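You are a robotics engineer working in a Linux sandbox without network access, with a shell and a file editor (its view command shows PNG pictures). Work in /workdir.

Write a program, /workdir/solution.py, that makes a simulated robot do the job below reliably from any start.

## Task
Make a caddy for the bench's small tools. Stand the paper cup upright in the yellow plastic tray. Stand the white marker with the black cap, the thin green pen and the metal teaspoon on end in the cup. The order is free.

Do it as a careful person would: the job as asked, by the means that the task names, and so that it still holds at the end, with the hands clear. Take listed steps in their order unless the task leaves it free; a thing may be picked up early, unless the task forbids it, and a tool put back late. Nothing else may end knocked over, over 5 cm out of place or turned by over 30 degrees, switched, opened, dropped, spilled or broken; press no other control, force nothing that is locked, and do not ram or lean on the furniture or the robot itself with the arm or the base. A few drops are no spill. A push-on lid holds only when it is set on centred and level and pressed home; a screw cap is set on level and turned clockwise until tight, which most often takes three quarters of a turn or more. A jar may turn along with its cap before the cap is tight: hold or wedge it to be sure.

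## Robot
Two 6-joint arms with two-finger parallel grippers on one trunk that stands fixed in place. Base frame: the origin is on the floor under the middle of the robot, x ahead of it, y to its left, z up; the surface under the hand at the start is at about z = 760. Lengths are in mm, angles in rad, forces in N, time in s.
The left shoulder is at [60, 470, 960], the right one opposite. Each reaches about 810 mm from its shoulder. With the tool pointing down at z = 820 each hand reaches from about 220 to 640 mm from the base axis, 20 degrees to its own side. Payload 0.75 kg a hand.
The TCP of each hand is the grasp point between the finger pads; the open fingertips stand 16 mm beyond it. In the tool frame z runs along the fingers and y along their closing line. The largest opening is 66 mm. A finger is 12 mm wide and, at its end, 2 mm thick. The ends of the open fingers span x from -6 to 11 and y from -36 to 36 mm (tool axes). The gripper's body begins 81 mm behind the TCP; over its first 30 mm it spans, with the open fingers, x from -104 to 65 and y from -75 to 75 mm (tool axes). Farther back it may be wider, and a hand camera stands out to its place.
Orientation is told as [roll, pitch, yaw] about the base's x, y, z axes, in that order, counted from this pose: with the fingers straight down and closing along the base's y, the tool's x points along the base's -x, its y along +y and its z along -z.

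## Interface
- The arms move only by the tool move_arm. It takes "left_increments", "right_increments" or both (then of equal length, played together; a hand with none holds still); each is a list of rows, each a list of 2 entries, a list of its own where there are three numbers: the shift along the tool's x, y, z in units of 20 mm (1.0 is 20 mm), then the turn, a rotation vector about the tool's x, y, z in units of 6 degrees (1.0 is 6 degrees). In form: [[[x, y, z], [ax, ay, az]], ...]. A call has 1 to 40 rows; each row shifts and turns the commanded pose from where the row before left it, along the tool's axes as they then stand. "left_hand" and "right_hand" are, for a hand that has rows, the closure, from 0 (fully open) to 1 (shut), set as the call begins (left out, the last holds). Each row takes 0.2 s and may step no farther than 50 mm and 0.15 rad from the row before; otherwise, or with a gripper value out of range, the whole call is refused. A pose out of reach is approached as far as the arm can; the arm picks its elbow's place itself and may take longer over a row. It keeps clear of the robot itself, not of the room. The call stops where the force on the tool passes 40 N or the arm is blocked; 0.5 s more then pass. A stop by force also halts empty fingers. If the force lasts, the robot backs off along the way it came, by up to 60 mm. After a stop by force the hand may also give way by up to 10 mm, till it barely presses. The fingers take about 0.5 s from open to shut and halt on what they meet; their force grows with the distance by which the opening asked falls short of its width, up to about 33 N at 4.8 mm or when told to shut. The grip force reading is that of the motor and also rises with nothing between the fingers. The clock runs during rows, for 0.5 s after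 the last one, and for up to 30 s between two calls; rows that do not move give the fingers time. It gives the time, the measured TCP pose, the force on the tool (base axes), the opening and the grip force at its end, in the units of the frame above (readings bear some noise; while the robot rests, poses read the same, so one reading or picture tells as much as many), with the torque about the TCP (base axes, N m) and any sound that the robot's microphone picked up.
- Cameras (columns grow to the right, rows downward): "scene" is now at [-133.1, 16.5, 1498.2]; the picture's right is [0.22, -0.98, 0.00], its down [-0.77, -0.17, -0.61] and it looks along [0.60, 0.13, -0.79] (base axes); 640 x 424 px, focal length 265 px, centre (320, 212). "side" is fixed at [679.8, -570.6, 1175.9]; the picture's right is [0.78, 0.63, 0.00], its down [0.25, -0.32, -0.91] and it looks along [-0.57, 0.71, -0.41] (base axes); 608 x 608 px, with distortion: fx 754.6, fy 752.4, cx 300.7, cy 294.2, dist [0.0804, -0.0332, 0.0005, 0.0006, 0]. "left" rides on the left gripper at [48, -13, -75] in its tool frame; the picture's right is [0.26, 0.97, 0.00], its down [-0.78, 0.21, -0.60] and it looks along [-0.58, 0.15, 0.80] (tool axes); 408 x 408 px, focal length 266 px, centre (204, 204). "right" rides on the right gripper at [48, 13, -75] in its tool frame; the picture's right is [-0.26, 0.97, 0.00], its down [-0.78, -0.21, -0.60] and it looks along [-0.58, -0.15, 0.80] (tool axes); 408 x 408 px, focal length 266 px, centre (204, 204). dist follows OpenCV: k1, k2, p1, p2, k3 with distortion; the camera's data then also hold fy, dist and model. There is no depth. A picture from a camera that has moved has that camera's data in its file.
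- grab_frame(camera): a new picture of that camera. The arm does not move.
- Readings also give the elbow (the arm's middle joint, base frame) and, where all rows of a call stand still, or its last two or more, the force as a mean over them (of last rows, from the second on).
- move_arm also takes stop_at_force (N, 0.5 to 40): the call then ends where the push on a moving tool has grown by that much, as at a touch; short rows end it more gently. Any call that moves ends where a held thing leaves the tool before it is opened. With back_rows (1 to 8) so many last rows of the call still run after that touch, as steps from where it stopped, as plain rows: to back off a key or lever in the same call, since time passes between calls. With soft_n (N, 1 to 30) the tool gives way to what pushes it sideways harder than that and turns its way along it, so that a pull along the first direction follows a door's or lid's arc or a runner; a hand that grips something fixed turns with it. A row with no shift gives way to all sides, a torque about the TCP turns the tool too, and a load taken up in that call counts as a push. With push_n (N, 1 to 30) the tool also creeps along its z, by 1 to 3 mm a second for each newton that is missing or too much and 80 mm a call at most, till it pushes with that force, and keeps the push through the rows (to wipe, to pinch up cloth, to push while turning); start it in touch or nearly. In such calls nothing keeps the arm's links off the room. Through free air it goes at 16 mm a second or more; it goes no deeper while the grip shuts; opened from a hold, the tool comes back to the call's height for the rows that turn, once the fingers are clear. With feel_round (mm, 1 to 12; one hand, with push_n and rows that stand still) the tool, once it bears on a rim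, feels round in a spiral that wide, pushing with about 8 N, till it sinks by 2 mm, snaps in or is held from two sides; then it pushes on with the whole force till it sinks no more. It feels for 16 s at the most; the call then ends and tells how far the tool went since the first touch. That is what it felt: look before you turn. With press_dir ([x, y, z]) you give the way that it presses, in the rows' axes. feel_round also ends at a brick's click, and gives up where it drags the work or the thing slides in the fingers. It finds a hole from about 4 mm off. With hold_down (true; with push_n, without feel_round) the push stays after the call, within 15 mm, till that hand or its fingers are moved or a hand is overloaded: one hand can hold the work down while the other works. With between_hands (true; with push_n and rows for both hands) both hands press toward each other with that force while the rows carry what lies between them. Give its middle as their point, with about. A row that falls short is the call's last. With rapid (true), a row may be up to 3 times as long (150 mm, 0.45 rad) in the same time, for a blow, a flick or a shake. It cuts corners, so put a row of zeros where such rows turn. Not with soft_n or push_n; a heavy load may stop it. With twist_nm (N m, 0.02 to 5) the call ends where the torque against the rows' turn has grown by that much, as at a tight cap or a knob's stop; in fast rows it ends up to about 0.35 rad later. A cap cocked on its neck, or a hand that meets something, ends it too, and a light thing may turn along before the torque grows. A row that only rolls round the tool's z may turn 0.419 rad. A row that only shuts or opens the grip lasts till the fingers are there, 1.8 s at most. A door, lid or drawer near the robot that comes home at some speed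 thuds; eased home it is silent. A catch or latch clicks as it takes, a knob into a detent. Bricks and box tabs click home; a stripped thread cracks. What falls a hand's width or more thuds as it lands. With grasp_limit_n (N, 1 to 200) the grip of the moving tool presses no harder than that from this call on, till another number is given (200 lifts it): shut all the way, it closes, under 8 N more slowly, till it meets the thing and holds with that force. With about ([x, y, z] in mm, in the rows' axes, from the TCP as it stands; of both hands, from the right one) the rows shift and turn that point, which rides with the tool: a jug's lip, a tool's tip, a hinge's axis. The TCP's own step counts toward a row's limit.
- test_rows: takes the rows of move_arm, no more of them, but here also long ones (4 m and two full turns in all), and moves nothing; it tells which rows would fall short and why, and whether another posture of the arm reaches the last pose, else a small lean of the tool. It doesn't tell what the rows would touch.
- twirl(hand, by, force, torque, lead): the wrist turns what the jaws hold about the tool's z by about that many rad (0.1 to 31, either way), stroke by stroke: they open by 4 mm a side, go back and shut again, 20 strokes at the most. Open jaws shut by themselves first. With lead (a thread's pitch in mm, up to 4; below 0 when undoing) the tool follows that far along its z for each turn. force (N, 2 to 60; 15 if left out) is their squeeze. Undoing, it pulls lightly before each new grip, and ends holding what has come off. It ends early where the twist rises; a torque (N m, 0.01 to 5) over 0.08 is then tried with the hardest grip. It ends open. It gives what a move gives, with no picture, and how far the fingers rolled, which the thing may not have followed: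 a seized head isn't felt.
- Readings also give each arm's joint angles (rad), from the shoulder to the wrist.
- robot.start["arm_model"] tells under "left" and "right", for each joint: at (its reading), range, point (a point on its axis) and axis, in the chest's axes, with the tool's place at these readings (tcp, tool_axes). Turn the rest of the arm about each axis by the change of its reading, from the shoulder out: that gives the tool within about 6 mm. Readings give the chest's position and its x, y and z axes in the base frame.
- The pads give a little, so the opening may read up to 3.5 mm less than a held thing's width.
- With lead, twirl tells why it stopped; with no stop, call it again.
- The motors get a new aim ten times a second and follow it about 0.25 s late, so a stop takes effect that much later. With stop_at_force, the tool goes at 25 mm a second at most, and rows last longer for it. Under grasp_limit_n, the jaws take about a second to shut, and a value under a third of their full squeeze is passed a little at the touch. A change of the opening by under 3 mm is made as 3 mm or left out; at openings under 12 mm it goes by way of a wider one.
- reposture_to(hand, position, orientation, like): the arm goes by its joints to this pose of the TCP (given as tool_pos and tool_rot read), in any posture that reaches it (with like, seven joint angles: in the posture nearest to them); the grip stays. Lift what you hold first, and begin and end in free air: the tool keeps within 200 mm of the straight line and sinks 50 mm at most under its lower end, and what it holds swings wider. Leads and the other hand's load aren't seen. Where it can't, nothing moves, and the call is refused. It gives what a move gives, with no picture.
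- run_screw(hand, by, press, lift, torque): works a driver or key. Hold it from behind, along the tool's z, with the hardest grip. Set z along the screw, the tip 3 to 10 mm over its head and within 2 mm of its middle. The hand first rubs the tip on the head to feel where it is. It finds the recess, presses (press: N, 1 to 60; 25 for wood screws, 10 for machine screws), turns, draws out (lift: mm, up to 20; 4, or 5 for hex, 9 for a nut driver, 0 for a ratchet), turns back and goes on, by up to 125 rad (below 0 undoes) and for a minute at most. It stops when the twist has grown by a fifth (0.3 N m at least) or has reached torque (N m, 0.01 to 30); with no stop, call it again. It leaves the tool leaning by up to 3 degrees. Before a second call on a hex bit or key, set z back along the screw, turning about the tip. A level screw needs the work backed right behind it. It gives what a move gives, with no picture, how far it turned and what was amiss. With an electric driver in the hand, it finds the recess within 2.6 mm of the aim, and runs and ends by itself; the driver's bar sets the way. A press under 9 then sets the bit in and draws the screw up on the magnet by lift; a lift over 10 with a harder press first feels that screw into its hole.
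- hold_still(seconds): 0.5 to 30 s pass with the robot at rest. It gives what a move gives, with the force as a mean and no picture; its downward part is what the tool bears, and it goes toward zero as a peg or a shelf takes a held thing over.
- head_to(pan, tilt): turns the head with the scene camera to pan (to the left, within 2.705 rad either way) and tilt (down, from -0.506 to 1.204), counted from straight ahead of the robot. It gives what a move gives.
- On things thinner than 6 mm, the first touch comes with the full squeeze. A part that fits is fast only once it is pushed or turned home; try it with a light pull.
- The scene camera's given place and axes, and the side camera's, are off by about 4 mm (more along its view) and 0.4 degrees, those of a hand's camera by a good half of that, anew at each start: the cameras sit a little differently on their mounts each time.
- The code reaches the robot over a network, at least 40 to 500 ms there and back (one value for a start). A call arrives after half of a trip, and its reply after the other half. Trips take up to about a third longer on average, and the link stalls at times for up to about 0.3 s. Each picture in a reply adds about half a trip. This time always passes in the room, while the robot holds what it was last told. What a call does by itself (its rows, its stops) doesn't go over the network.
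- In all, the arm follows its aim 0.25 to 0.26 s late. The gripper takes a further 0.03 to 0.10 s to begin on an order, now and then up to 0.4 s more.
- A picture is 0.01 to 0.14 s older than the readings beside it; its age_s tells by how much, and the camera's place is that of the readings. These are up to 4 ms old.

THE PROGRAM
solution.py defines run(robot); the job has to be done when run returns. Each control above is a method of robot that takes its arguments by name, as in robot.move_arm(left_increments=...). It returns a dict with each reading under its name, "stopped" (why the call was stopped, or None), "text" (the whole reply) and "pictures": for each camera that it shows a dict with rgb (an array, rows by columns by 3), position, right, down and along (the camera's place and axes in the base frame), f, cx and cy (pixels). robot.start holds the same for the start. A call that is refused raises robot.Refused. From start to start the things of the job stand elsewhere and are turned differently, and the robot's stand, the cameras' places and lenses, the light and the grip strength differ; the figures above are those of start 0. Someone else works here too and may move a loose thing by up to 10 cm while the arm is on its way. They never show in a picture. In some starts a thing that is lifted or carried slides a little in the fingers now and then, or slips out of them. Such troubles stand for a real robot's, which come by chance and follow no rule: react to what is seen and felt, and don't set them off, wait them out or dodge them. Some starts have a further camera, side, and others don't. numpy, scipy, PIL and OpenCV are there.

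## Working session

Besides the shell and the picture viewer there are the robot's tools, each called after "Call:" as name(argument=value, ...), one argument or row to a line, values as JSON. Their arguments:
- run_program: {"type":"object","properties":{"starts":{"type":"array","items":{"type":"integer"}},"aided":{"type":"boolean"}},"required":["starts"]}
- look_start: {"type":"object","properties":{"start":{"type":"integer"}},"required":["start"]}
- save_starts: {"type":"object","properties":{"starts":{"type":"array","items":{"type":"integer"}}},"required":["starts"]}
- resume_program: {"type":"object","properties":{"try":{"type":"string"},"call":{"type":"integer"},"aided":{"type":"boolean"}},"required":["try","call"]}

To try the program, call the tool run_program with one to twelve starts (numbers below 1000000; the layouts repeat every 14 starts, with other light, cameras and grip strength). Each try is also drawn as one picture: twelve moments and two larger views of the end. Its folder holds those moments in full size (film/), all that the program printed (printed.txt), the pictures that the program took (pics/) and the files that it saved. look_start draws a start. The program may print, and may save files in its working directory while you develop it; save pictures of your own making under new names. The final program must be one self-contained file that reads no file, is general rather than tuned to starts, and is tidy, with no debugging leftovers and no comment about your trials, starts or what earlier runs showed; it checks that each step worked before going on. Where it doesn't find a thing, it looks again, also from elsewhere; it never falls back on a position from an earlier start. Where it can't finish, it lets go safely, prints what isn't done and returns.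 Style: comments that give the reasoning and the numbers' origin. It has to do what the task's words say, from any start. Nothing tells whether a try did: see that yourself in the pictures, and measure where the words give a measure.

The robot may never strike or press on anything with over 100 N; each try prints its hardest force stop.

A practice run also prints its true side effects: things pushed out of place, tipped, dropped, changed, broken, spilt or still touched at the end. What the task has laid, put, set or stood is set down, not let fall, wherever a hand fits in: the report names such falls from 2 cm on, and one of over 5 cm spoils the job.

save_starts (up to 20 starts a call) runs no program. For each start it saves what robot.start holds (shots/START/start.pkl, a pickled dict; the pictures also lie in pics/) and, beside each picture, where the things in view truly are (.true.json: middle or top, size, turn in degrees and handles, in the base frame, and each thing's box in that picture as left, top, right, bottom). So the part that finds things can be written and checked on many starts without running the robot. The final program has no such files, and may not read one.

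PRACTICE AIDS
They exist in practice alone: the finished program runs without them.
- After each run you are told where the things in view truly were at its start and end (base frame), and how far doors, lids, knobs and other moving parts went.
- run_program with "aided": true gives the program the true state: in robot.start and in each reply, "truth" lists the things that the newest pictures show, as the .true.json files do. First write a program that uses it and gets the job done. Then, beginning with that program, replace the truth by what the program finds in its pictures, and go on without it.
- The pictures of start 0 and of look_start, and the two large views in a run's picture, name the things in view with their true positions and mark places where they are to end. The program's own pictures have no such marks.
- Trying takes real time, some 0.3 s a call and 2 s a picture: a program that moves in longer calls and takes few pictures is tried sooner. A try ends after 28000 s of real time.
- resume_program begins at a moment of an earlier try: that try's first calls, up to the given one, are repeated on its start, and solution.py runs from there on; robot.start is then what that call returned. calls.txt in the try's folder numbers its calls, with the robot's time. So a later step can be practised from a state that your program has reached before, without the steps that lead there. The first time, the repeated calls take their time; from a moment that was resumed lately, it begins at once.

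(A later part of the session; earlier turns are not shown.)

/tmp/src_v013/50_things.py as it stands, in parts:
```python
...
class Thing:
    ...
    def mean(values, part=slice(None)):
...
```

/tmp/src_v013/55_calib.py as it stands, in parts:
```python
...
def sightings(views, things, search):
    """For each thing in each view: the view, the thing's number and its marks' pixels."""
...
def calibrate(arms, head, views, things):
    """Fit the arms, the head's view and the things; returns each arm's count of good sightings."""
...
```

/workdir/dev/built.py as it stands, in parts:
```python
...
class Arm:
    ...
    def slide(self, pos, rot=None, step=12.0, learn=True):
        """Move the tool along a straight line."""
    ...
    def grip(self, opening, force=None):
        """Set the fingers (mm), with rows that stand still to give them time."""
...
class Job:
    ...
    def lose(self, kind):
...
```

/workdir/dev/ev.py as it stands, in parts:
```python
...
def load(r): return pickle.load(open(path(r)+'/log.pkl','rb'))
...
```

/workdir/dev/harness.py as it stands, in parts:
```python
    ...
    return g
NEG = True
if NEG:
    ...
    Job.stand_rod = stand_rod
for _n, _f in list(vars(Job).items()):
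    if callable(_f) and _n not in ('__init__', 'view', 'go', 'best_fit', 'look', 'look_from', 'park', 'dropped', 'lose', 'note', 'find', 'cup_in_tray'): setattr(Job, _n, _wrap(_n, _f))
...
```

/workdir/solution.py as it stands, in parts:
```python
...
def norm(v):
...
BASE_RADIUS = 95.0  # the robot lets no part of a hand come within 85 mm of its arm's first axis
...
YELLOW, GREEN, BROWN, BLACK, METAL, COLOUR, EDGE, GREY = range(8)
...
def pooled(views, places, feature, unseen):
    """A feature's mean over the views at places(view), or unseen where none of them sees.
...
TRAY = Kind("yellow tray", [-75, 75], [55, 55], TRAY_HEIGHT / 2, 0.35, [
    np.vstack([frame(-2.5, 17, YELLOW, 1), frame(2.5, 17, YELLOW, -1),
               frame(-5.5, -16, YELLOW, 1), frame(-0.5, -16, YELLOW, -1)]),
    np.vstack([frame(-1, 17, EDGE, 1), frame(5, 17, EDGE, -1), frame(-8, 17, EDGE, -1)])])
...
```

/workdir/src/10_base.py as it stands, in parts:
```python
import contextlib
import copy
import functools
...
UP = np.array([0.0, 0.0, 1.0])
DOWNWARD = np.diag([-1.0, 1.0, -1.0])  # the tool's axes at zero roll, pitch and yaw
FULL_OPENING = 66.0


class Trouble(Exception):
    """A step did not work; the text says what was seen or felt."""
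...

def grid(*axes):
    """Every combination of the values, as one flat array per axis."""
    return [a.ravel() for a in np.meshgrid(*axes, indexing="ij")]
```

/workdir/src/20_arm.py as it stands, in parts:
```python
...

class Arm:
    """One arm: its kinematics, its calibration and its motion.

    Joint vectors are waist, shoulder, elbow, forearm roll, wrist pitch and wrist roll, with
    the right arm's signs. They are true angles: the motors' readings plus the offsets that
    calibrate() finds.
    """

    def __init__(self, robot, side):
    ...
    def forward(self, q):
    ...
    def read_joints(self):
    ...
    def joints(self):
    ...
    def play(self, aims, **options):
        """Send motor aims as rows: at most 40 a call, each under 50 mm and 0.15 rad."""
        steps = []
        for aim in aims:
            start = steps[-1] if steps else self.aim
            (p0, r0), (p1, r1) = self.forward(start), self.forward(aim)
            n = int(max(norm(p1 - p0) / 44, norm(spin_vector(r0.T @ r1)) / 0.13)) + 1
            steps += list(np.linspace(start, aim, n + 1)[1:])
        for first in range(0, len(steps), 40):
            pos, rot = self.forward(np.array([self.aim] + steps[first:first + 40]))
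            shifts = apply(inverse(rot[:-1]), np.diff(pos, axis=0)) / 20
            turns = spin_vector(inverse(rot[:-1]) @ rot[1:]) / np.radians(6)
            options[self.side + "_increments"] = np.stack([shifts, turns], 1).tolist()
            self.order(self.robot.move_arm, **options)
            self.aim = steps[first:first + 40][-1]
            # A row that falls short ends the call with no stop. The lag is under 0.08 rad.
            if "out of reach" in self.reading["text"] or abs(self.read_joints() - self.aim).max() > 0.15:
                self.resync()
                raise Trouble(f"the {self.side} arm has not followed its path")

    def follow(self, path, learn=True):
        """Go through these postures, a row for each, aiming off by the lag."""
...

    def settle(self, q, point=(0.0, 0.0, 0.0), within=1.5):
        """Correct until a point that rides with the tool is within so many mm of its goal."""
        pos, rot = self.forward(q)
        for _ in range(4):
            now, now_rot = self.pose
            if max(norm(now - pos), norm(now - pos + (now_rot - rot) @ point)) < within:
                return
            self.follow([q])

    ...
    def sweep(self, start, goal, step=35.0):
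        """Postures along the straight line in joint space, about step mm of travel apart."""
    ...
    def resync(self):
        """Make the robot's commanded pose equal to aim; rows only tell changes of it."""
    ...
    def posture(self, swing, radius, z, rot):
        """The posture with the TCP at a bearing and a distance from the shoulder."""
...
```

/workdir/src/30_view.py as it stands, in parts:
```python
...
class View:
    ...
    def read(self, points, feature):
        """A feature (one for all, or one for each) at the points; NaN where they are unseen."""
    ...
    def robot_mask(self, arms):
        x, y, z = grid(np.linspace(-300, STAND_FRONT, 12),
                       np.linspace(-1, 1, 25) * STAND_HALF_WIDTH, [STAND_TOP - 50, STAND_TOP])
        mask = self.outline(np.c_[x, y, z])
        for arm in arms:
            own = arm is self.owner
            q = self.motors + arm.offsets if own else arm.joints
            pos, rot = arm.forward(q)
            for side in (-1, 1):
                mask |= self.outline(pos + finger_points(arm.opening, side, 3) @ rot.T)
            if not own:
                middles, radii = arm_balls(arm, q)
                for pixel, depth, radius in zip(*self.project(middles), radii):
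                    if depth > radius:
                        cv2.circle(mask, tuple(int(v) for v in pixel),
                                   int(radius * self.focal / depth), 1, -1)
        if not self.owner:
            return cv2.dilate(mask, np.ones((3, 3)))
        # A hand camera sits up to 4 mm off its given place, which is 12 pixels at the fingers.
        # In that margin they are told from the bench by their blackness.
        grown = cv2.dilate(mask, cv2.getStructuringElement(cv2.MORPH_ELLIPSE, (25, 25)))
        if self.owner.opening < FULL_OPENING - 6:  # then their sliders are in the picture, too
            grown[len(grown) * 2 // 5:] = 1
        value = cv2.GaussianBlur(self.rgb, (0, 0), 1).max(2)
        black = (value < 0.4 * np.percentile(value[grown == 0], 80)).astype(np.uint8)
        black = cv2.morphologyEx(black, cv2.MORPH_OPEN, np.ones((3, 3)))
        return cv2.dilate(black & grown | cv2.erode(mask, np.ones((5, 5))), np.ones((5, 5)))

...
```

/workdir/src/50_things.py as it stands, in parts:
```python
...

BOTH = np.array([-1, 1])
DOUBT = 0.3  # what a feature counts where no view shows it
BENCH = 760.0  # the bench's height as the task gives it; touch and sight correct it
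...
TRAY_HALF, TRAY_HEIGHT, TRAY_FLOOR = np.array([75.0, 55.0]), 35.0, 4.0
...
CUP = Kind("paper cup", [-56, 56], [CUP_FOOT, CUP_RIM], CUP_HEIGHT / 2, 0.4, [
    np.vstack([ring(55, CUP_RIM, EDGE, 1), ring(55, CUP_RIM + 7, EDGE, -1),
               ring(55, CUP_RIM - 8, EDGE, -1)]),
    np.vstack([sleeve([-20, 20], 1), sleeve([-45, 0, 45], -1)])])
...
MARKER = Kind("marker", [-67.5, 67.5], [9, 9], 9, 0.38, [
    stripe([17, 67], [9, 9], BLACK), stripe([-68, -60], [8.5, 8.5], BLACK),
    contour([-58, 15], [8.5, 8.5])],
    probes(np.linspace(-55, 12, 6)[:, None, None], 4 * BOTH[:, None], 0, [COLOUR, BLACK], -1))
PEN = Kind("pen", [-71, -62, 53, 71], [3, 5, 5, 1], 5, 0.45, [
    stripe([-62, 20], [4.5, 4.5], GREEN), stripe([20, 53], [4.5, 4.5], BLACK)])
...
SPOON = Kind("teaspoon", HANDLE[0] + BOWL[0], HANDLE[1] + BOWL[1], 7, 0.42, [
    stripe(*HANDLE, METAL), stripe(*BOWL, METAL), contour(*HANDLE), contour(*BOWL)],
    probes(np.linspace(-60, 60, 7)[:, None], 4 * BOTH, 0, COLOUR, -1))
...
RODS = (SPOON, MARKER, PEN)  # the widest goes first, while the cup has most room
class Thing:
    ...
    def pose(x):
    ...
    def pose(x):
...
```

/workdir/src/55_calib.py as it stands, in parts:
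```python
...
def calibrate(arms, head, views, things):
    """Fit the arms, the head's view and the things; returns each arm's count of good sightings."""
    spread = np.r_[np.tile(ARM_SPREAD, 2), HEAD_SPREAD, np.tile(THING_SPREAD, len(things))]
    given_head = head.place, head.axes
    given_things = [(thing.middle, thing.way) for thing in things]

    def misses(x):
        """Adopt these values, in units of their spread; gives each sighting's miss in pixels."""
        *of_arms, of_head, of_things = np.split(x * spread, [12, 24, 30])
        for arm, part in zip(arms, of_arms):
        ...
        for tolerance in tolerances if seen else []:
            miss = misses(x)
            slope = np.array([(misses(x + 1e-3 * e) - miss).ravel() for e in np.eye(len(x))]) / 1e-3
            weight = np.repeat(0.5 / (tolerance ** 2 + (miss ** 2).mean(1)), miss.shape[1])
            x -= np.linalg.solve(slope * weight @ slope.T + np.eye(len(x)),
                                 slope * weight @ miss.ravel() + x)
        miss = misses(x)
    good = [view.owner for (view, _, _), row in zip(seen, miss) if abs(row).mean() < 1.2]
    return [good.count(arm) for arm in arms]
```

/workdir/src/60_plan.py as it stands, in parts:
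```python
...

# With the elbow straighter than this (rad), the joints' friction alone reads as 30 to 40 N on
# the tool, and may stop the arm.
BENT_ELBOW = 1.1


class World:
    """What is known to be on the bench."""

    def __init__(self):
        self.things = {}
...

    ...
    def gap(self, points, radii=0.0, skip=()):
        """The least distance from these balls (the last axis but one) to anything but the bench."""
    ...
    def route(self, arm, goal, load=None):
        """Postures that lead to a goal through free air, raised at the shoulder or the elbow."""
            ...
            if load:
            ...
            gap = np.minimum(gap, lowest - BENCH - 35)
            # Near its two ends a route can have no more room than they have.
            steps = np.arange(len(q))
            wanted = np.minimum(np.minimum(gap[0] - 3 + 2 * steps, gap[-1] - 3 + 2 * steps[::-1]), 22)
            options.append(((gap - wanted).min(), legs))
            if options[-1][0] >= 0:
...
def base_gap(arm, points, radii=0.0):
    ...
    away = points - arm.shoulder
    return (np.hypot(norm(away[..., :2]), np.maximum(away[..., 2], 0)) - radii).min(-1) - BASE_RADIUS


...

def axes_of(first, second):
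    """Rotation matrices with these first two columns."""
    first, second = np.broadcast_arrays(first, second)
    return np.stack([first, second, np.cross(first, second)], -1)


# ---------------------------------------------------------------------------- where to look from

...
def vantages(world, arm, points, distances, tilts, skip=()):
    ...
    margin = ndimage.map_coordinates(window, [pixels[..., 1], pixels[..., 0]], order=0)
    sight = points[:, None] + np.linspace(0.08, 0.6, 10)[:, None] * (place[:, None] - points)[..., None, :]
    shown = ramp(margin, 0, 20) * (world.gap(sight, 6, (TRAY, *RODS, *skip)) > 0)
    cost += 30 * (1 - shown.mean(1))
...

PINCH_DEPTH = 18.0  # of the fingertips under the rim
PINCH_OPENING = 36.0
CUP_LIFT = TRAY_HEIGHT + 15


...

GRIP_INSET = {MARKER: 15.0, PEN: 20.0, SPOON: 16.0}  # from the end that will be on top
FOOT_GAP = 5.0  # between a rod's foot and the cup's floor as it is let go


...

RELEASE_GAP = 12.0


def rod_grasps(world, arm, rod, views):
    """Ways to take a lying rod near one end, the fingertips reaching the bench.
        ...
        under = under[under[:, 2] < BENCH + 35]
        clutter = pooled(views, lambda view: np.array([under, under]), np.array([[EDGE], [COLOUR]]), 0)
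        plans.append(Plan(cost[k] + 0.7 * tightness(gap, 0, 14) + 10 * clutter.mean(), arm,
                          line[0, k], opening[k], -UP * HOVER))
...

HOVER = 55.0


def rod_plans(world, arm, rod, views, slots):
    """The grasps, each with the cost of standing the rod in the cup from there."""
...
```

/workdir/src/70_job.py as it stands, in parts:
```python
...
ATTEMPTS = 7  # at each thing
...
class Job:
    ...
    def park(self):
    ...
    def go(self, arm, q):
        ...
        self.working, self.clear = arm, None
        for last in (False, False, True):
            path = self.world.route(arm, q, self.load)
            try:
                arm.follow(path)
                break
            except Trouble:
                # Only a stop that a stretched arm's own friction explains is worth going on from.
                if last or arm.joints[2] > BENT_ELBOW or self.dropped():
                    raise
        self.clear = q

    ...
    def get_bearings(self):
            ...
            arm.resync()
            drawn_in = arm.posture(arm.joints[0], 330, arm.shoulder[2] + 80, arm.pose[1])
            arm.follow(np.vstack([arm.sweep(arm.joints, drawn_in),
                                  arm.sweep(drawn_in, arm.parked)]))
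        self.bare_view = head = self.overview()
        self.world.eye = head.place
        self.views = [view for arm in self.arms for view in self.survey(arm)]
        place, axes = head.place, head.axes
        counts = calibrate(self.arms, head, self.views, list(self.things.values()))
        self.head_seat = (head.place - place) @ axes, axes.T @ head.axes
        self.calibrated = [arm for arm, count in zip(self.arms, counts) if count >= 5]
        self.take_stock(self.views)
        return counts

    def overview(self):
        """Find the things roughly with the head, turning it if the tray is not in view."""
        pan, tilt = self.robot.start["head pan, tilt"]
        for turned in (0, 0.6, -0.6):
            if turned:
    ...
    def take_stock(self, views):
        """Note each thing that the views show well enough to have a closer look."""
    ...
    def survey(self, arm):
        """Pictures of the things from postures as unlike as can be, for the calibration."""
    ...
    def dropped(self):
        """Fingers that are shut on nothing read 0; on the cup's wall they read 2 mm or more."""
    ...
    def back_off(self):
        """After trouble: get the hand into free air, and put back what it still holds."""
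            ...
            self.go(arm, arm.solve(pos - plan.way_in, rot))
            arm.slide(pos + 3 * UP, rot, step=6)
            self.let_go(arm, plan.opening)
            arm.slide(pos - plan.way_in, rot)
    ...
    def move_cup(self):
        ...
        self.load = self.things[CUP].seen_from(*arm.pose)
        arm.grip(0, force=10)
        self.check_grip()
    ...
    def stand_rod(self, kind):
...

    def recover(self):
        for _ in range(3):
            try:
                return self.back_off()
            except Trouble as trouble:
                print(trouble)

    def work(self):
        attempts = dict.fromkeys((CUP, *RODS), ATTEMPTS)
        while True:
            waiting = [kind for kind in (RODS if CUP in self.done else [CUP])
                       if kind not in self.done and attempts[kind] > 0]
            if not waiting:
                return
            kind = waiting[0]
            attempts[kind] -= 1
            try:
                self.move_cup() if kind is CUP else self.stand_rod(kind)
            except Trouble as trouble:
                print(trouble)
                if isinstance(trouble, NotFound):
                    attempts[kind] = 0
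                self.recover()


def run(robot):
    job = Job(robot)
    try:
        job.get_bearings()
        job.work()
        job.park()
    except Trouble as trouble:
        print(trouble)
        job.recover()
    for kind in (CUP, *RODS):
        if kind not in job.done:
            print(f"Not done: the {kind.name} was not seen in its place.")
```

```bash
cd /workdir; python - <<'E'
def sub(f,a,b):
    s=open(f).read(); assert s.count(a)==1,(f,a,s.count(a)); open(f,'w').write(s.replace(a,b))
f='src/20_arm.py'
sub(f,'''    def settle(self, q,''','''    def follow_route(self, route):
        """Follow what route() gives; again after a stop that the arm's own friction explains."""
        for retries in reversed(range(6)):
            path = route()
            try:
                return self.follow(path)
            except Trouble as trouble:
                if not retries or "force" not in str(trouble) or self.joints[2] > BENT_ELBOW:
                    raise

    def way_to_park(self):
        """From wherever the arm stands over an unknown bench: first in, then round.

        A stretched arm is raised whole, and then lowered as its elbow bends. Turning the same
        way, the two joints' frictions cancel in the force reading.
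        """
        stops = [self.joints]
        if stops[0][2] < 0.8:
            stops += [stops[0] + [0, -0.35, -0.02, 0, 0, 0], stops[0] + [0, -0.32, 0.45, 0, 0, 0]]
        stops += [self.posture(stops[0][0], 330, self.shoulder[2] + 80, self.pose[1]), self.parked]
        return np.vstack([self.sweep(*leg) for leg in zip(stops, stops[1:])])

    def settle(self, q,''')
sub(f,'''class Arm:''','''# With the elbow straighter than this (rad), the joints' friction alone reads as 30 to 40 N on
# the tool, and may stop the arm.
BENT_ELBOW = 1.1


class Arm:''')
sub('src/60_plan.py','''# With the elbow straighter than this (rad), the joints' friction alone reads as 30 to 40 N on
# the tool, and may stop the arm.
BENT_ELBOW = 1.1


class World''','''class World''')
f='src/70_job.py'
sub(f,'''        for last in (False, False, True):
            path = self.world.route(arm, q, self.load)
            try:
                arm.follow(path)
                break
            except Trouble:
                # Only a stop that a stretched arm's own friction explains is worth going on from.
                if last or arm.joints[2] > BENT_ELBOW or self.dropped():
                    raise
''','''        arm.follow_route(lambda: self.world.route(arm, q, self.load))
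''')
sub(f,'''            drawn_in = arm.posture(arm.joints[0], 330, arm.shoulder[2] + 80, arm.pose[1])
            arm.follow(np.vstack([arm.sweep(arm.joints, drawn_in),
                                  arm.sweep(drawn_in, arm.parked)]))
''','''            arm.follow_route(arm.way_to_park)
''')
E
cat src/10_base.py src/20_arm.py src/30_view.py src/50_things.py > solution.py; cat >> solution.py <<'E'
def run(robot):
    for side in ('left','right'):
        arm=Arm(robot,side); arm.resync()
        p=arm.way_to_park(); z=arm.forward(p)[0]
        print(side,arm.joints.round(2),z[:,2].min(),z[:,2].max(),z[:,0].max())
        arm.follow_route(arm.way_to_park); print(arm.joints.round(2))
E
cd dev; python t_incup2.py '017_start2*'; python t_incup2.py '017_start30'
```

```text
017_start21 inspect_again [70, 72, 74] teaspoon rel [-133. -166.  -53.] fit [ 23. -19.  16.] true [-133. -168.  -53.] err 227.0 s -0.03 1.4s
017_start21 inspect_rod [102, 105, 107] teaspoon rel [-2. 17. 20.] fit [11. 28. 18.] true [ 2. 21. 14.] err 12.0 s 0.39 1.3s
017_start21 inspect_again [110, 112, 114] marker rel [-58. 221. -51.] fit [ 4. 30. 16.] true [-59. 218. -51.] err 209.0 s -0.14 1.2s
017_start21 inspect_rod [146, 149, 152] marker rel [ -6. -15.  19.] fit [ -9. -21.  14.] true [ -9. -21.  16.] err 2.0 s 0.45 1.2s
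017_start21 inspect_again [155, 157, 159] pen rel [-26. 272. -55.] fit [ -3. -32.  18.] true [-25. 271. -55.] err 313.0 s -0.02 1.2s
017_start21 inspect_rod [186, 188, 190] pen rel [-11.   5.  33.] fit [-18.  10.  13.] true [-21.  12.  14.] err 4.0 s 0.56 1.2s
017_start29 inspect_again [76, 78, 80] teaspoon rel [-112. -250.  -53.] fit [ -2. -32.  18.] true [-108. -249.  -53.] err 252.0 s -0.03 1.2s
017_start29 inspect_rod [115, 118, 123] teaspoon rel [ -7. -20.  18.] fit [-12. -26.  14.] true [ -4. -28.  15.] err 8.0 s 0.34 1.2s
017_start29 inspect_again [129, 131, 133] marker rel [ 87. 172. -51.] fit [ -5. -11.  10.] true [ 84. 173. -51.] err 214.0 s -0.12 1.2s
017_start29 inspect_rod [167, 170, 172] marker rel [ 10. -11.  21.] fit [ 14. -17.  13.] true [ 12. -15.  16.] err 4.0 s 0.54 1.2s
017_start29 inspect_again [176, 179, 181] pen rel [-42. 175. -55.] fit [  9. -16.  17.] true [-47. 177. -55.] err 214.0 s -0.03 1.2s
017_start29 inspect_rod [210, 213, 216] pen rel [11. 22. 25.] fit [13.  0. 13.] true [15.  0. 12.] err 2.0 s 0.67 1.3s
017_start30 inspect_again [82, 84, 86] teaspoon rel [-113. -203.  -53.] fit [ -7. -32.  17.] true [-116. -201.  -53.] err 213.0 s -0.00 1.3s
017_start30 inspect_rod [112, 114, 116] teaspoon rel [-13.  13.  22.] fit [-25.  23.  17.] true [-15.  18.  16.] err 11.0 s 0.40 1.3s
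017_start30 inspect_again [120, 123, 125] marker rel [-12. 240. -51.] fit [-14. -24.  16.] true [-15. 234. -51.] err 267.0 s -0.14 1.3s
017_start30 inspect_rod [161, 163, 165] marker rel [  0. -17.  23.] fit [ -0. -23.  15.] true [ -3. -24.  16.] err 3.0 s 0.49 1.3s
017_start30 inspect_again [169, 172, 174] pen rel [-154.  159.  -55.] fit [ -1. -24.  17.] true [-152.  159.  -55.] err 248.0 s -0.00 1.2s
017_start30 inspect_rod [203, 205, 208] pen rel [13. 22. 27.] fit [15. 29. 19.] true [13. 26. 19.] err 3.0 s 0.54 1.2s
```

Call:
run_program(
  starts=[31,15],
  aided=true,
)

```text
start 31: the program ran to its end; ended at 14 s after 4 calls; force stops 0; side effects: none; picture: runs/019_start31/film.png
truly, at the start (base frame, mm): paper cup middle [433.0, -62.0, 816.0], turned -100.0 degrees; tester tray top [391.0, 161.0, 764.0], turned -111.0 degrees; marker pen middle [468.0, 424.0, 769.0], turned -146.0 degrees; paper cup top [433.0, -62.0, 765.0], turned -100.0 degrees; pen middle [349.0, 411.0, 765.0], turned -120.0 degrees; teaspoon middle [353.0, -11.0, 767.0], turned 89.0 degrees; tray for opened packs middle [391.0, 161.0, 777.0], turned -111.0 degrees; sponge middle [570.0, 30.0, 776.0]; tasting dish middle [570.0, 250.0, 775.0], turned -90.0 degrees; tasting dish middle [570.0, 150.0, 775.0], turned -90.0 degrees; stock card middle [570.0, 440.0, 760.0], turned -87.0 degrees; microfibre cloth middle [579.0, -199.0, 773.0], its own corners [[589.0, -130.0, 763.0], [658.0, -226.0, 774.0], [585.0, -313.0, 778.0], [465.0, -152.0, 763.0]], 56% lying open; ink pad middle [700.0, 370.0, 768.0], turned -90.0 degrees; rubber stamp middle [700.0, 505.0, 799.0], turned -90.0 degrees
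truly, at the end (base frame, mm): paper cup middle [433.0, -62.0, 816.0], turned -100.0 degrees; tester tray top [391.0, 161.0, 764.0], turned -111.0 degrees; marker pen middle [468.0, 424.0, 769.0], turned -146.0 degrees; paper cup top [433.0, -62.0, 765.0], turned -100.0 degrees; pen middle [349.0, 411.0, 765.0], turned -120.0 degrees; teaspoon middle [353.0, -11.0, 767.0], turned 89.0 degrees
left [-0.45 -0.04  1.87 -0.    1.33 -0.45] 1013.24508887579 1040.106590609971 370.17207591772564
[ 1.05 -0.36  2.03 -0.    1.46  0.53]
right [1.02 0.89 0.49 0.   1.77 1.02] 993.711609377777 1159.3667236712226 353.0247118527457
[-1.06 -0.37  2.04  0.    1.46 -0.53]

start 15: the program ran to its end; ended at 14 s after 4 calls; force stops 0; side effects: none; picture: runs/019_start15/film.png
truly, at the start (base frame, mm): paper cup middle [410.0, 0.0, 816.0], turned 43.0 degrees; tester tray top [398.0, 226.0, 764.0], turned 176.0 degrees; marker pen middle [483.0, 399.0, 769.0], turned -87.0 degrees; paper cup top [410.0, 0.0, 765.0], turned 43.0 degrees; pen middle [352.0, 403.0, 765.0], turned 132.0 degrees; teaspoon middle [291.0, -23.0, 767.0], turned 105.0 degrees; sponge middle [570.0, 30.0, 776.0]; tray for opened packs middle [398.0, 226.0, 777.0], turned 176.0 degrees; tasting dish middle [570.0, 150.0, 775.0], turned -90.0 degrees; microfibre cloth middle [579.0, -199.0, 773.0], its own corners [[589.0, -130.0, 763.0], [658.0, -226.0, 774.0], [585.0, -313.0, 778.0], [465.0, -152.0, 763.0]], 56% lying open; tasting dish middle [570.0, 250.0, 775.0], turned -90.0 degrees; stock card middle [570.0, 440.0, 760.0], turned -87.0 degrees
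truly, at the end (base frame, mm): paper cup middle [410.0, 0.0, 816.0], turned 43.0 degrees; tester tray top [398.0, 226.0, 764.0], turned 176.0 degrees; marker pen middle [483.0, 399.0, 769.0], turned -87.0 degrees; paper cup top [410.0, 0.0, 765.0], turned 43.0 degrees; pen middle [352.0, 403.0, 765.0], turned 132.0 degrees; teaspoon middle [291.0, -23.0, 767.0], turned 105.0 degrees
left [-0.46 -0.15  1.75  0.    1.55 -0.46] 1030.1999999999998 1040.2001080830555 369.6439785069007
[ 1.04 -0.36  2.04  0.    1.46  0.53]
right [1.03 1.02 0.22 0.   1.91 1.03] 997.8044119565233 1164.8812400767922 352.8322784266115
[-1.05 -0.36  2.04  0.    1.46 -0.53]
```

```bash
cd /workdir; cp -r src /tmp/src_v017
python - <<'E'
def sub(f,a,b):
    s=open(f).read(); assert s.count(a)==1,(f,a,s.count(a)); open(f,'w').write(s.replace(a,b))
f='src/10_base.py'
sub(f,'import contextlib\n','''"""Make a caddy: stand the paper cup in the yellow tray, and the spoon, marker and pen in the cup.

1. The head finds the things roughly. Each hand camera then sees them from unlike postures,
   which tells how far its arm truly is from where it is read.
2. The cup is wider than the fingers open, so it is pinched by its wall and set in the tray.
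3. Each rod (the spoon, the marker, the pen) is taken near one end, turned upright, lowered
   past the others to the cup's floor, and let go there.

A thing is looked at again just before it is taken, the grip is checked on the way, and three
pictures of the cup confirm each step. A step that fails is backed out of and begun again.

Lengths are in mm and angles in rad. A pose is a place (pos) and a matrix whose columns are the
axes (rot), in the base frame unless said otherwise. Most functions take whole arrays of poses.
"""

import contextlib
''')
sub(f,'FULL_OPENING = 66.0\n','FULL_OPENING = 66.0\nBOTH = np.array([-1, 1])\n')
sub(f,'''def grid(*axes):''','''def axes_of(first, second):
    """Rotation matrices with these first two columns."""
    first, second = np.broadcast_arrays(first, second)
    return np.stack([first, second, np.cross(first, second)], -1)


def grid(*axes):''')
sub('src/50_things.py','BOTH = np.array([-1, 1])\n','')
f='src/60_plan.py'
sub(f,'''def axes_of(first, second):
    """Rotation matrices with these first two columns."""
    first, second = np.broadcast_arrays(first, second)
    return np.stack([first, second, np.cross(first, second)], -1)


''','')
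sub(f,'''RELEASE_GAP = 12.0


''','')
sub(f,'''HOVER = 55.0


''','')
sub(f,'''GRIP_INSET = {MARKER: 15.0, PEN: 20.0, SPOON: 16.0}  # from the end that will be on top
FOOT_GAP = 5.0  # between a rod's foot and the cup's floor as it is let go
''','''# From the end that will be on top. The rods are 28 to 35 mm longer than the cup is deep, so
# fingers that hold them here stay over its rim; the pen's last 18 mm taper.
GRIP_INSET = {MARKER: 15.0, PEN: 20.0, SPOON: 16.0}
HOVER = 55.0  # the straight way down to a rod and up again: 20 mm more than the tray is high
FOOT_GAP = 5.0  # between a rod's foot and the cup's floor as it is let go: the hand's own error
RELEASE_GAP = 12.0  # how far the fingers open over the cup: little, to spare the other rods
''')
sub(f,'''PINCH_DEPTH = 18.0  # of the fingertips under the rim
PINCH_OPENING = 36.0
CUP_LIFT = TRAY_HEIGHT + 15
''','''PINCH_DEPTH = 18.0  # of the fingertips under the rim, which puts the TCP on the wall
PINCH_OPENING = 36.0  # 18 mm to spare on each side of the wall, and far from the other wall
PINCH_FORCE = 10.0  # N: ample for a paper cup, and no more, as it is thin
CUP_LIFT = TRAY_HEIGHT + 15  # over the tray's wall, also if it slides a little in the fingers
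''')
f='src/30_view.py'
sub(f,'''        value = cv2.GaussianBlur(self.rgb, (0, 0), 1).max(2)
''','''        if grown.mean() > 0.95:
            raise Trouble(f"the {self.owner.side} hand's camera sees nothing but the robot")
        value = cv2.GaussianBlur(self.rgb, (0, 0), 1).max(2)
''')
f='src/70_job.py'
sub(f,'''        self.views = [view for arm in self.arms for view in self.survey(arm)]
        place, axes = head.place, head.axes
        counts = calibrate(self.arms, head, self.views, list(self.things.values()))
        self.head_seat = (head.place - place) @ axes, axes.T @ head.axes
        self.calibrated = [arm for arm, count in zip(self.arms, counts) if count >= 5]
        self.take_stock(self.views)
        return counts
''','''        place, axes = head.place, head.axes
        for _ in range(2):
            self.views += [view for arm in self.arms for view in self.survey(arm)]
            head.place, head.axes = place, axes
            self.calibrated = calibrate(self.arms, head, self.views, list(self.things.values()))
            self.head_seat = (head.place - place) @ axes, axes.T @ head.axes
            self.take_stock(self.views)
            if self.calibrated:
                return
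        raise Trouble("the hand cameras see too little to tell where the hands truly are")
''')
sub(f,'arm.grip(0, force=10)','arm.grip(0, force=PINCH_FORCE)')
sub(f,'''            arm.slide(pos + 3 * UP, rot, step=6)
''','''            with contextlib.suppress(Trouble):  # a stop means that it has come to rest early
                arm.slide(pos + 3 * UP, rot, step=6)
''')
s=open(f).read(); i=s.index('    def recover(self):')
s=s[:i]+'''    def recover(self):
        for _ in range(3):
            try:
                return self.back_off()
            except Trouble as trouble:
                print(trouble)

    def work(self):
        """Always take up the first step that is not done, as the cup may have to be set again."""
        attempts = dict.fromkeys((CUP, *RODS), ATTEMPTS)
        while self.load is None:
            waiting = [kind for kind in (RODS if CUP in self.done else [CUP])
                       if kind not in self.done and attempts[kind] > 0]
            if not waiting:
                return
            kind = waiting[0]
            attempts[kind] -= 1
            try:
                if kind is CUP:
                    self.move_cup()
                else:
                    self.stand_rod(kind)
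            except Trouble as trouble:
                print(trouble)
                if isinstance(trouble, NotFound):
                    attempts[kind] = 0
                self.recover()


def run(robot):
    job = Job(robot)
    try:
        job.get_bearings()
        job.work()
    except Exception as trouble:  # whatever it is, what the hand holds has to be set down
        print(trouble)
        job.recover()
    with contextlib.suppress(Trouble):
        job.park()
    for kind in (CUP, *RODS):
        if kind not in job.done:
            print(f"Not done: the {kind.name} was not seen in its place.")
'''
open(f,'w').write(s)
f='src/55_calib.py'
sub(f,'''"""Fit the arms, the head's view and the things; returns each arm's count of good sightings."""''','''"""Fit the arms, the head's view and the things; gives the arms for which that has worked."""''')
sub(f,'''    return [good.count(arm) for arm in arms]''','''    # A sighting fixes three of an arm's twelve unknowns, so five that agree can be trusted.
    return [arm for arm in arms if good.count(arm) >= 5]''')
E
awk 'length>100{print FILENAME":"FNR": "length}' src/*.py
```

```text
src/20_arm.py:150: 105
src/60_plan.py:65: 102
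src/60_plan.py:78: 101
src/60_plan.py:140: 107
src/60_plan.py:312: 103
```

```bash
cd /workdir; python - <<'E'
def sub(f,a,b):
    s=open(f).read(); assert s.count(a)==1,(f,a,s.count(a)); open(f,'w').write(s.replace(a,b))
sub('src/20_arm.py','''            if "out of reach" in self.reading["text"] or abs(self.read_joints() - self.aim).max() > 0.15:
''','''            astray = abs(self.read_joints() - self.aim).max() > 0.15
            if astray or "out of reach" in self.reading["text"]:
''')
f='src/60_plan.py'
sub(f,'''            # Near its two ends a route can have no more room than they have.
            steps = np.arange(len(q))
            wanted = np.minimum(np.minimum(gap[0] - 3 + 2 * steps, gap[-1] - 3 + 2 * steps[::-1]), 22)
''','''            # A swinging arm strays by up to 20 mm. Near its ends a route has no more room than they.
            growing = 2 * np.arange(len(q)) - 3
            wanted = np.minimum(np.minimum(gap[0] + growing, gap[-1] + growing[::-1]), 22)
''')
sub(f,'''    return (np.hypot(norm(away[..., :2]), np.maximum(away[..., 2], 0)) - radii).min(-1) - BASE_RADIUS
''','''    from_axis = np.hypot(norm(away[..., :2]), np.maximum(away[..., 2], 0))
    return (from_axis - radii).min(-1) - BASE_RADIUS
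''')
sub(f,'''    sight = points[:, None] + np.linspace(0.08, 0.6, 10)[:, None] * (place[:, None] - points)[..., None, :]
''','''    rays = (place[:, None] - points)[..., None, :]
    sight = points[:, None] + np.linspace(0.08, 0.6, 10)[:, None] * rays
''')
sub(f,'''        clutter = pooled(views, lambda view: np.array([under, under]), np.array([[EDGE], [COLOUR]]), 0)
''','''        clutter = pooled(views, lambda _: np.array([under, under]), np.c_[[EDGE, COLOUR]], 0)
''')
sub('dev/harness.py','NEG = True','NEG = False')
sub('dev/harness.py','''for _n, _f in list(vars(Job).items()):''','''import os
exec(open('/workdir/dev/scen.py').read()) if False else None
#SCEN#
for _n, _f in list(vars(Job).items()):''')
s=open('dev/harness.py').read().replace("import os\nexec(open('/workdir/dev/scen.py').read()) if False else None\n",""); open('dev/harness.py','w').write(s)
E
cat > dev/mk.sh <<'E'
#!/bin/sh
# mk.sh [final | SCENARIO]: build solution.py, with the recording harness unless "final"
cd /workdir; cat src/*.py > solution.py
if [ "$1" != final ]; then
  if [ -n "$1" ]; then sed -e "/#SCEN#/r dev/scen_$1.py" dev/harness.py >> solution.py; else cat dev/harness.py >> solution.py; fi
fi
python -m py_compile solution.py && python -m pyflakes solution.py 2>/dev/null; wc -l solution.py; awk 'length>100{print FILENAME":"FNR": "length}' src/*.py
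E
cat > dev/scen_a.py <<'E'
# faked troubles: tray lost with the cup in hand, spoon unknown, marker put back, cup lost with the pen in hand
_once = set()
def once(k):
    if k in _once: return False
    _once.add(k); return True
_ct, _cc, _gb, _ar = Job.confirm_tray, Job.confirm_cup, Job.get_bearings, Job.aim_rod
def ct(self, view):
    if once('tray'): raise self.lose(TRAY)
    return _ct(self, view)
def cc(self, view):
    if self.load.kind is PEN and once('cup'): raise self.lose(CUP)
    if self.load.kind is MARKER and once('m'): raise Trouble('fake: held badly')
    return _cc(self, view)
def gb(self):
    _gb(self); del self.things[SPOON]
Job.confirm_tray, Job.confirm_cup, Job.get_bearings = ct, cc, gb
E
sh dev/mk.sh a
```

```text
1902 solution.py
src/60_plan.py:63: 101
```

Call:
run_program(
  starts=[31,32],
  aided=true,
)

```text
start 31: the program ran to its end; ended at 740 s after 332 calls; force stops 0; side effects: none; picture: runs/020_start31/film.png
truly, at the start (base frame, mm): paper cup middle [433.0, -62.0, 816.0], turned -100.0 degrees; tester tray top [391.0, 161.0, 764.0], turned -111.0 degrees; marker pen middle [468.0, 424.0, 769.0], turned -146.0 degrees; paper cup top [433.0, -62.0, 765.0], turned -100.0 degrees; pen middle [349.0, 411.0, 765.0], turned -120.0 degrees; teaspoon middle [353.0, -11.0, 767.0], turned 89.0 degrees; tray for opened packs middle [391.0, 161.0, 777.0], turned -111.0 degrees; sponge middle [570.0, 30.0, 776.0]; tasting dish middle [570.0, 250.0, 775.0], turned -90.0 degrees; tasting dish middle [570.0, 150.0, 775.0], turned -90.0 degrees; stock card middle [570.0, 440.0, 760.0], turned -87.0 degrees; microfibre cloth middle [579.0, -199.0, 773.0], its own corners [[589.0, -130.0, 763.0], [658.0, -226.0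, 774.0], [585.0, -313.0, 778.0], [465.0, -152.0, 763.0]], 56% lying open; ink pad middle [700.0, 370.0, 768.0], turned -90.0 degrees; rubber stamp middle [700.0, 505.0, 799.0], turned -90.0 degrees
truly, at the end (base frame, mm): paper cup middle [391.0, 164.0, 820.0], turned -169.0 degrees; tester tray top [391.0, 161.0, 764.0], turned -111.0 degrees; marker pen middle [391.0, 175.0, 836.0], turned -107.0 degrees; paper cup top [391.0, 164.0, 769.0], turned -169.0 degrees; pen middle [343.0, 413.0, 764.0], turned -120.0 degrees; teaspoon middle [385.0, 137.0, 836.0], turned 81.0 degrees
truly, parts that move: relish carton front flap turns from 0 (shut) to 150 (open) degrees: -0 at the start, -0 to -0 on the way, -0 at the end; spray bottle trigger turns from 0 (shut) to 20 (open) degrees: -0 at the start, -0 to -0 on the way, -0 at the end; right stock cupboard door turns from 0 (shut) to 108 (open) degrees: 0 at the start, 0 to 0 on the way, 0 at the end; left stock cupboard door turns from 0 (shut) to 108 (open) degrees: 0 at the start, 0 to 0 on the way, 0 at the end; relish carton back flap turns from 0 (shut) to 150 (open) degrees: -0 at the start, -0 to -0 on the way, -0 at the end; label printer hood turns from 0 (shut) to 100 (open) degrees: -0 at the start, -0 to -0 on the way, -0 at the end
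the yellow tray is not where it was expected
the paper cup has been moved
fake: held badly
the paper cup is not where it was expected
the paper cup cannot be found
Not done: the paper cup was not seen in its place.
Not done: the pen was not seen in its place.
cpu 29

start 32: the program ran to its end; ended at 728 s after 294 calls; force stops 0; side effects: paper cup tipped; picture: runs/020_start32/film.png
truly, at the start (base frame, mm): paper cup middle [399.0, -114.0, 816.0], turned 162.0 degrees; tester tray top [360.0, 42.0, 764.0], turned -89.0 degrees; marker pen middle [414.0, 191.0, 769.0], turned -72.0 degrees; paper cup top [399.0, -114.0, 765.0], turned 162.0 degrees; pen middle [326.0, 297.0, 765.0], turned -175.0 degrees; teaspoon middle [320.0, -212.0, 767.0], turned 9.0 degrees; sponge middle [520.0, -120.0, 776.0]; tray for opened packs middle [360.0, 42.0, 777.0], turned -89.0 degrees; stock card middle [520.0, 290.0, 760.0], turned -87.0 degrees; tasting dish middle [520.0, 100.0, 775.0], turned -90.0 degrees; microfibre cloth middle [529.0, -349.0, 773.0], its own corners [[539.0, -280.0, 763.0], [608.0, -376.0, 774.0], [535.0, -463.0, 778.0], [415.0, -302.0, 763.0]], 56% lying open; tasting dish middle [520.0, 0.0, 775.0], turned -90.0 degrees; ink pad middle [650.0, 220.0, 768.0], turned -90.0 degrees; rubber stamp middle [650.0, 355.0, 799.0], turned -90.0 degrees; relish carton front flap middle [772.0, -85.0, 909.0], turned to -0.0 degrees (shut 0.0, open 150.0)
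truly, at the end (base frame, mm): paper cup middle [348.0, 38.0, 816.0], turned -110.0 degrees; marker pen middle [419.0, -77.0, 770.0], turned -173.0 degrees; paper cup top [338.0, 82.0, 792.0], turned -110.0 degrees; pen middle [326.0, 297.0, 765.0], turned -175.0 degrees; teaspoon middle [348.0, 8.0, 797.0], turned 91.0 degrees; mint dip lid middle [537.0, 842.0, 858.0], turned -58.0 degrees; mint dip jar middle [537.0, 842.0, 814.0], turned -58.0 degrees
truly, parts that move: relish carton front flap turns from 0 (shut) to 150 (open) degrees: -0 at the start, -0 to -0 on the way, -0 at the end; clear key slides from 0 (shut) to 3 (open) mm: -0 at the start, -0 to -0 on the way, -0 at the end; print key slides from 0 (shut) to 3 (open) mm: -0 at the start, -0 to -0 on the way, -0 at the end; relish carton back flap turns from 0 (shut) to 150 (open) degrees: -0 at the start, -0 to -0 on the way, -0 at the end; spray bottle trigger turns from 0 (shut) to 20 (open) degrees: -0 at the start, -0 to -0 on the way, -0 at the end
the yellow tray is not where it was expected
fake: held badly
the paper cup is not where it was expected
the paper cup is not where it was expected
the paper cup cannot be found
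Not done: the paper cup was not seen in its place.
Not done: the marker was not seen in its place.
Not done: the pen was not seen in its place.
cpu 26
```

```bash
cd /workdir/dev; python ev.py 020_32 120 235 | cut -c1-220
```

```text
125 r t328 (264,-217,775) op 8.3 F28.4 
126 r t330 (264,-217,831) op 8.3 F28.8 teaspo->(320,-212,823) y9 t0 
128 r t336 (344,93,1043) op 8.3 F28.8 teaspo->(357,78,998) y-76 t74 
129 r t337 (343,94,1039) op 8.3 F28.7 teaspo->(356,79,993) y-77 t74 
130 r t339 (342,96,1040) op 8.3 F29.2 teaspo->(354,80,994) y-79 t74 
131 r t340 (342,95,1042) op 8.3 F29.0 teaspo->(355,81,997) y-76 t74 
133 r t346 (341,69,882) op 8.3 F28.9 teaspo->(358,56,836) y-80 t74 
134 r t348 (341,69,882) op 20.2 F0.1 teaspo->(358,60,834) y-80 t70 
  << let_go right teaspo (359,59,837) e(1,-1,3) t74 s0.61; 
138 r t361 (409,-13,985) op 65.5 F0.0 
  << judge_cup  yellow (361,44,778) e(1,2,0) t0 s0.54; paper  (359,44,820) e(1,2,-1) t90 s0.58; 
  << inspect_rod teaspoon teaspo (365,71,835) e(7,11,1) t70 s0.38; 
  >> stand_rod marker
  << plan marker cost 12.2 left op 44
  << judge_cup  yellow (362,44,778) e(2,2,0) t0 s0.56; paper  (362,43,820) e(4,1,-1) t90 s0.58; teaspo (368,71,835) e(10,11,1) t70 s0.38; 
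  << locate marker left marker (415,196,769) e(1,5,0) t0 s0.72; 
  << plan marker cost 11.0 left op 44
158 l t423 (398,248,836) op 43.9 F0.0 
170 l t439 (397,247,776) op 15.8 F29.1 
171 l t442 (395,247,830) op 15.5 F29.0 marker->(412,191,823) y-73 t0 
173 l t451 (375,-17,1053) op 15.5 F29.3 marker->(372,-14,992) y123 t82 
   TROUBLE confirm_cup  fake: held badly
   TROUBLE aim_rod left fake: held badly
   TROUBLE stand_rod marker fake: held badly
177 l t455 (376,-14,1054) op 15.5 F29.2 marker->(373,-11,993) y122 t82 
178 l t463 (396,249,834) op 15.5 F29.1 marker->(414,194,813) y-71 t13 
179 l t466 (400,246,781) op 15.5 F29.4 marker->(417,190,771) y-71 t2 
180 l t468 (399,247,779) op 43.6 F0.1 marker->(417,191,769) y-71 t0 
  << let_go left marker (417,195,773) e(0,4,4) t0 s0.72; 
  >> stand_rod marker
  << plan marker cost 11.0 left op 44
183 l t473 (417,196,877) op 65.5 F0.2 
  << locate marker left marker (417,197,769) e(0,6,0) t0 s0.73; 
  << plan marker cost 11.0 left op 44
186 l t483 (402,244,830) op 43.6 F0.0 
200 l t501 (400,242,778) op 15.5 F29.2 
201 l t504 (399,242,830) op 15.5 F29.0 marker->(416,190,822) y-71 t0 
203 l t512 (373,-13,1051) op 15.5 F29.0 marker->(370,-13,994) y124 t82 
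204 l t513 (373,-13,1049) op 15.5 F28.7 marker->(370,-13,992) y124 t82 
206 l t515 (375,-13,1049) op 15.5 F29.1 marker->(372,-13,991) y124 t82 
208 l t522 (367,17,922) op 15.5 F29.2 paper ->(348,38,816) y-109 t62 marker->(364,0,869) y-119 t99 teaspo->(350,9,796) y91 t161 
209 l t523 (361,24,893) op 27.7 F0.0 
  << let_go left marker (363,19,869) e(-1,19,0) t80 s0.73; 
210 l t525 (361,48,916) op 27.7 F0.0 marker->(419,-77,770) y-173 t36 teaspo->(348,8,797) y91 t166 
214 l t542 (298,8,966) op 65.5 F0.1 
   TROUBLE judge_cup  the paper cup is not where it was expected
   TROUBLE inspect_rod marker the paper cup is not where it was expected
   TROUBLE stand_rod marker the paper cup is not where it was expected
  >> move_cup 
   TROUBLE locate paper cup left the paper cup is not where it was expected
```

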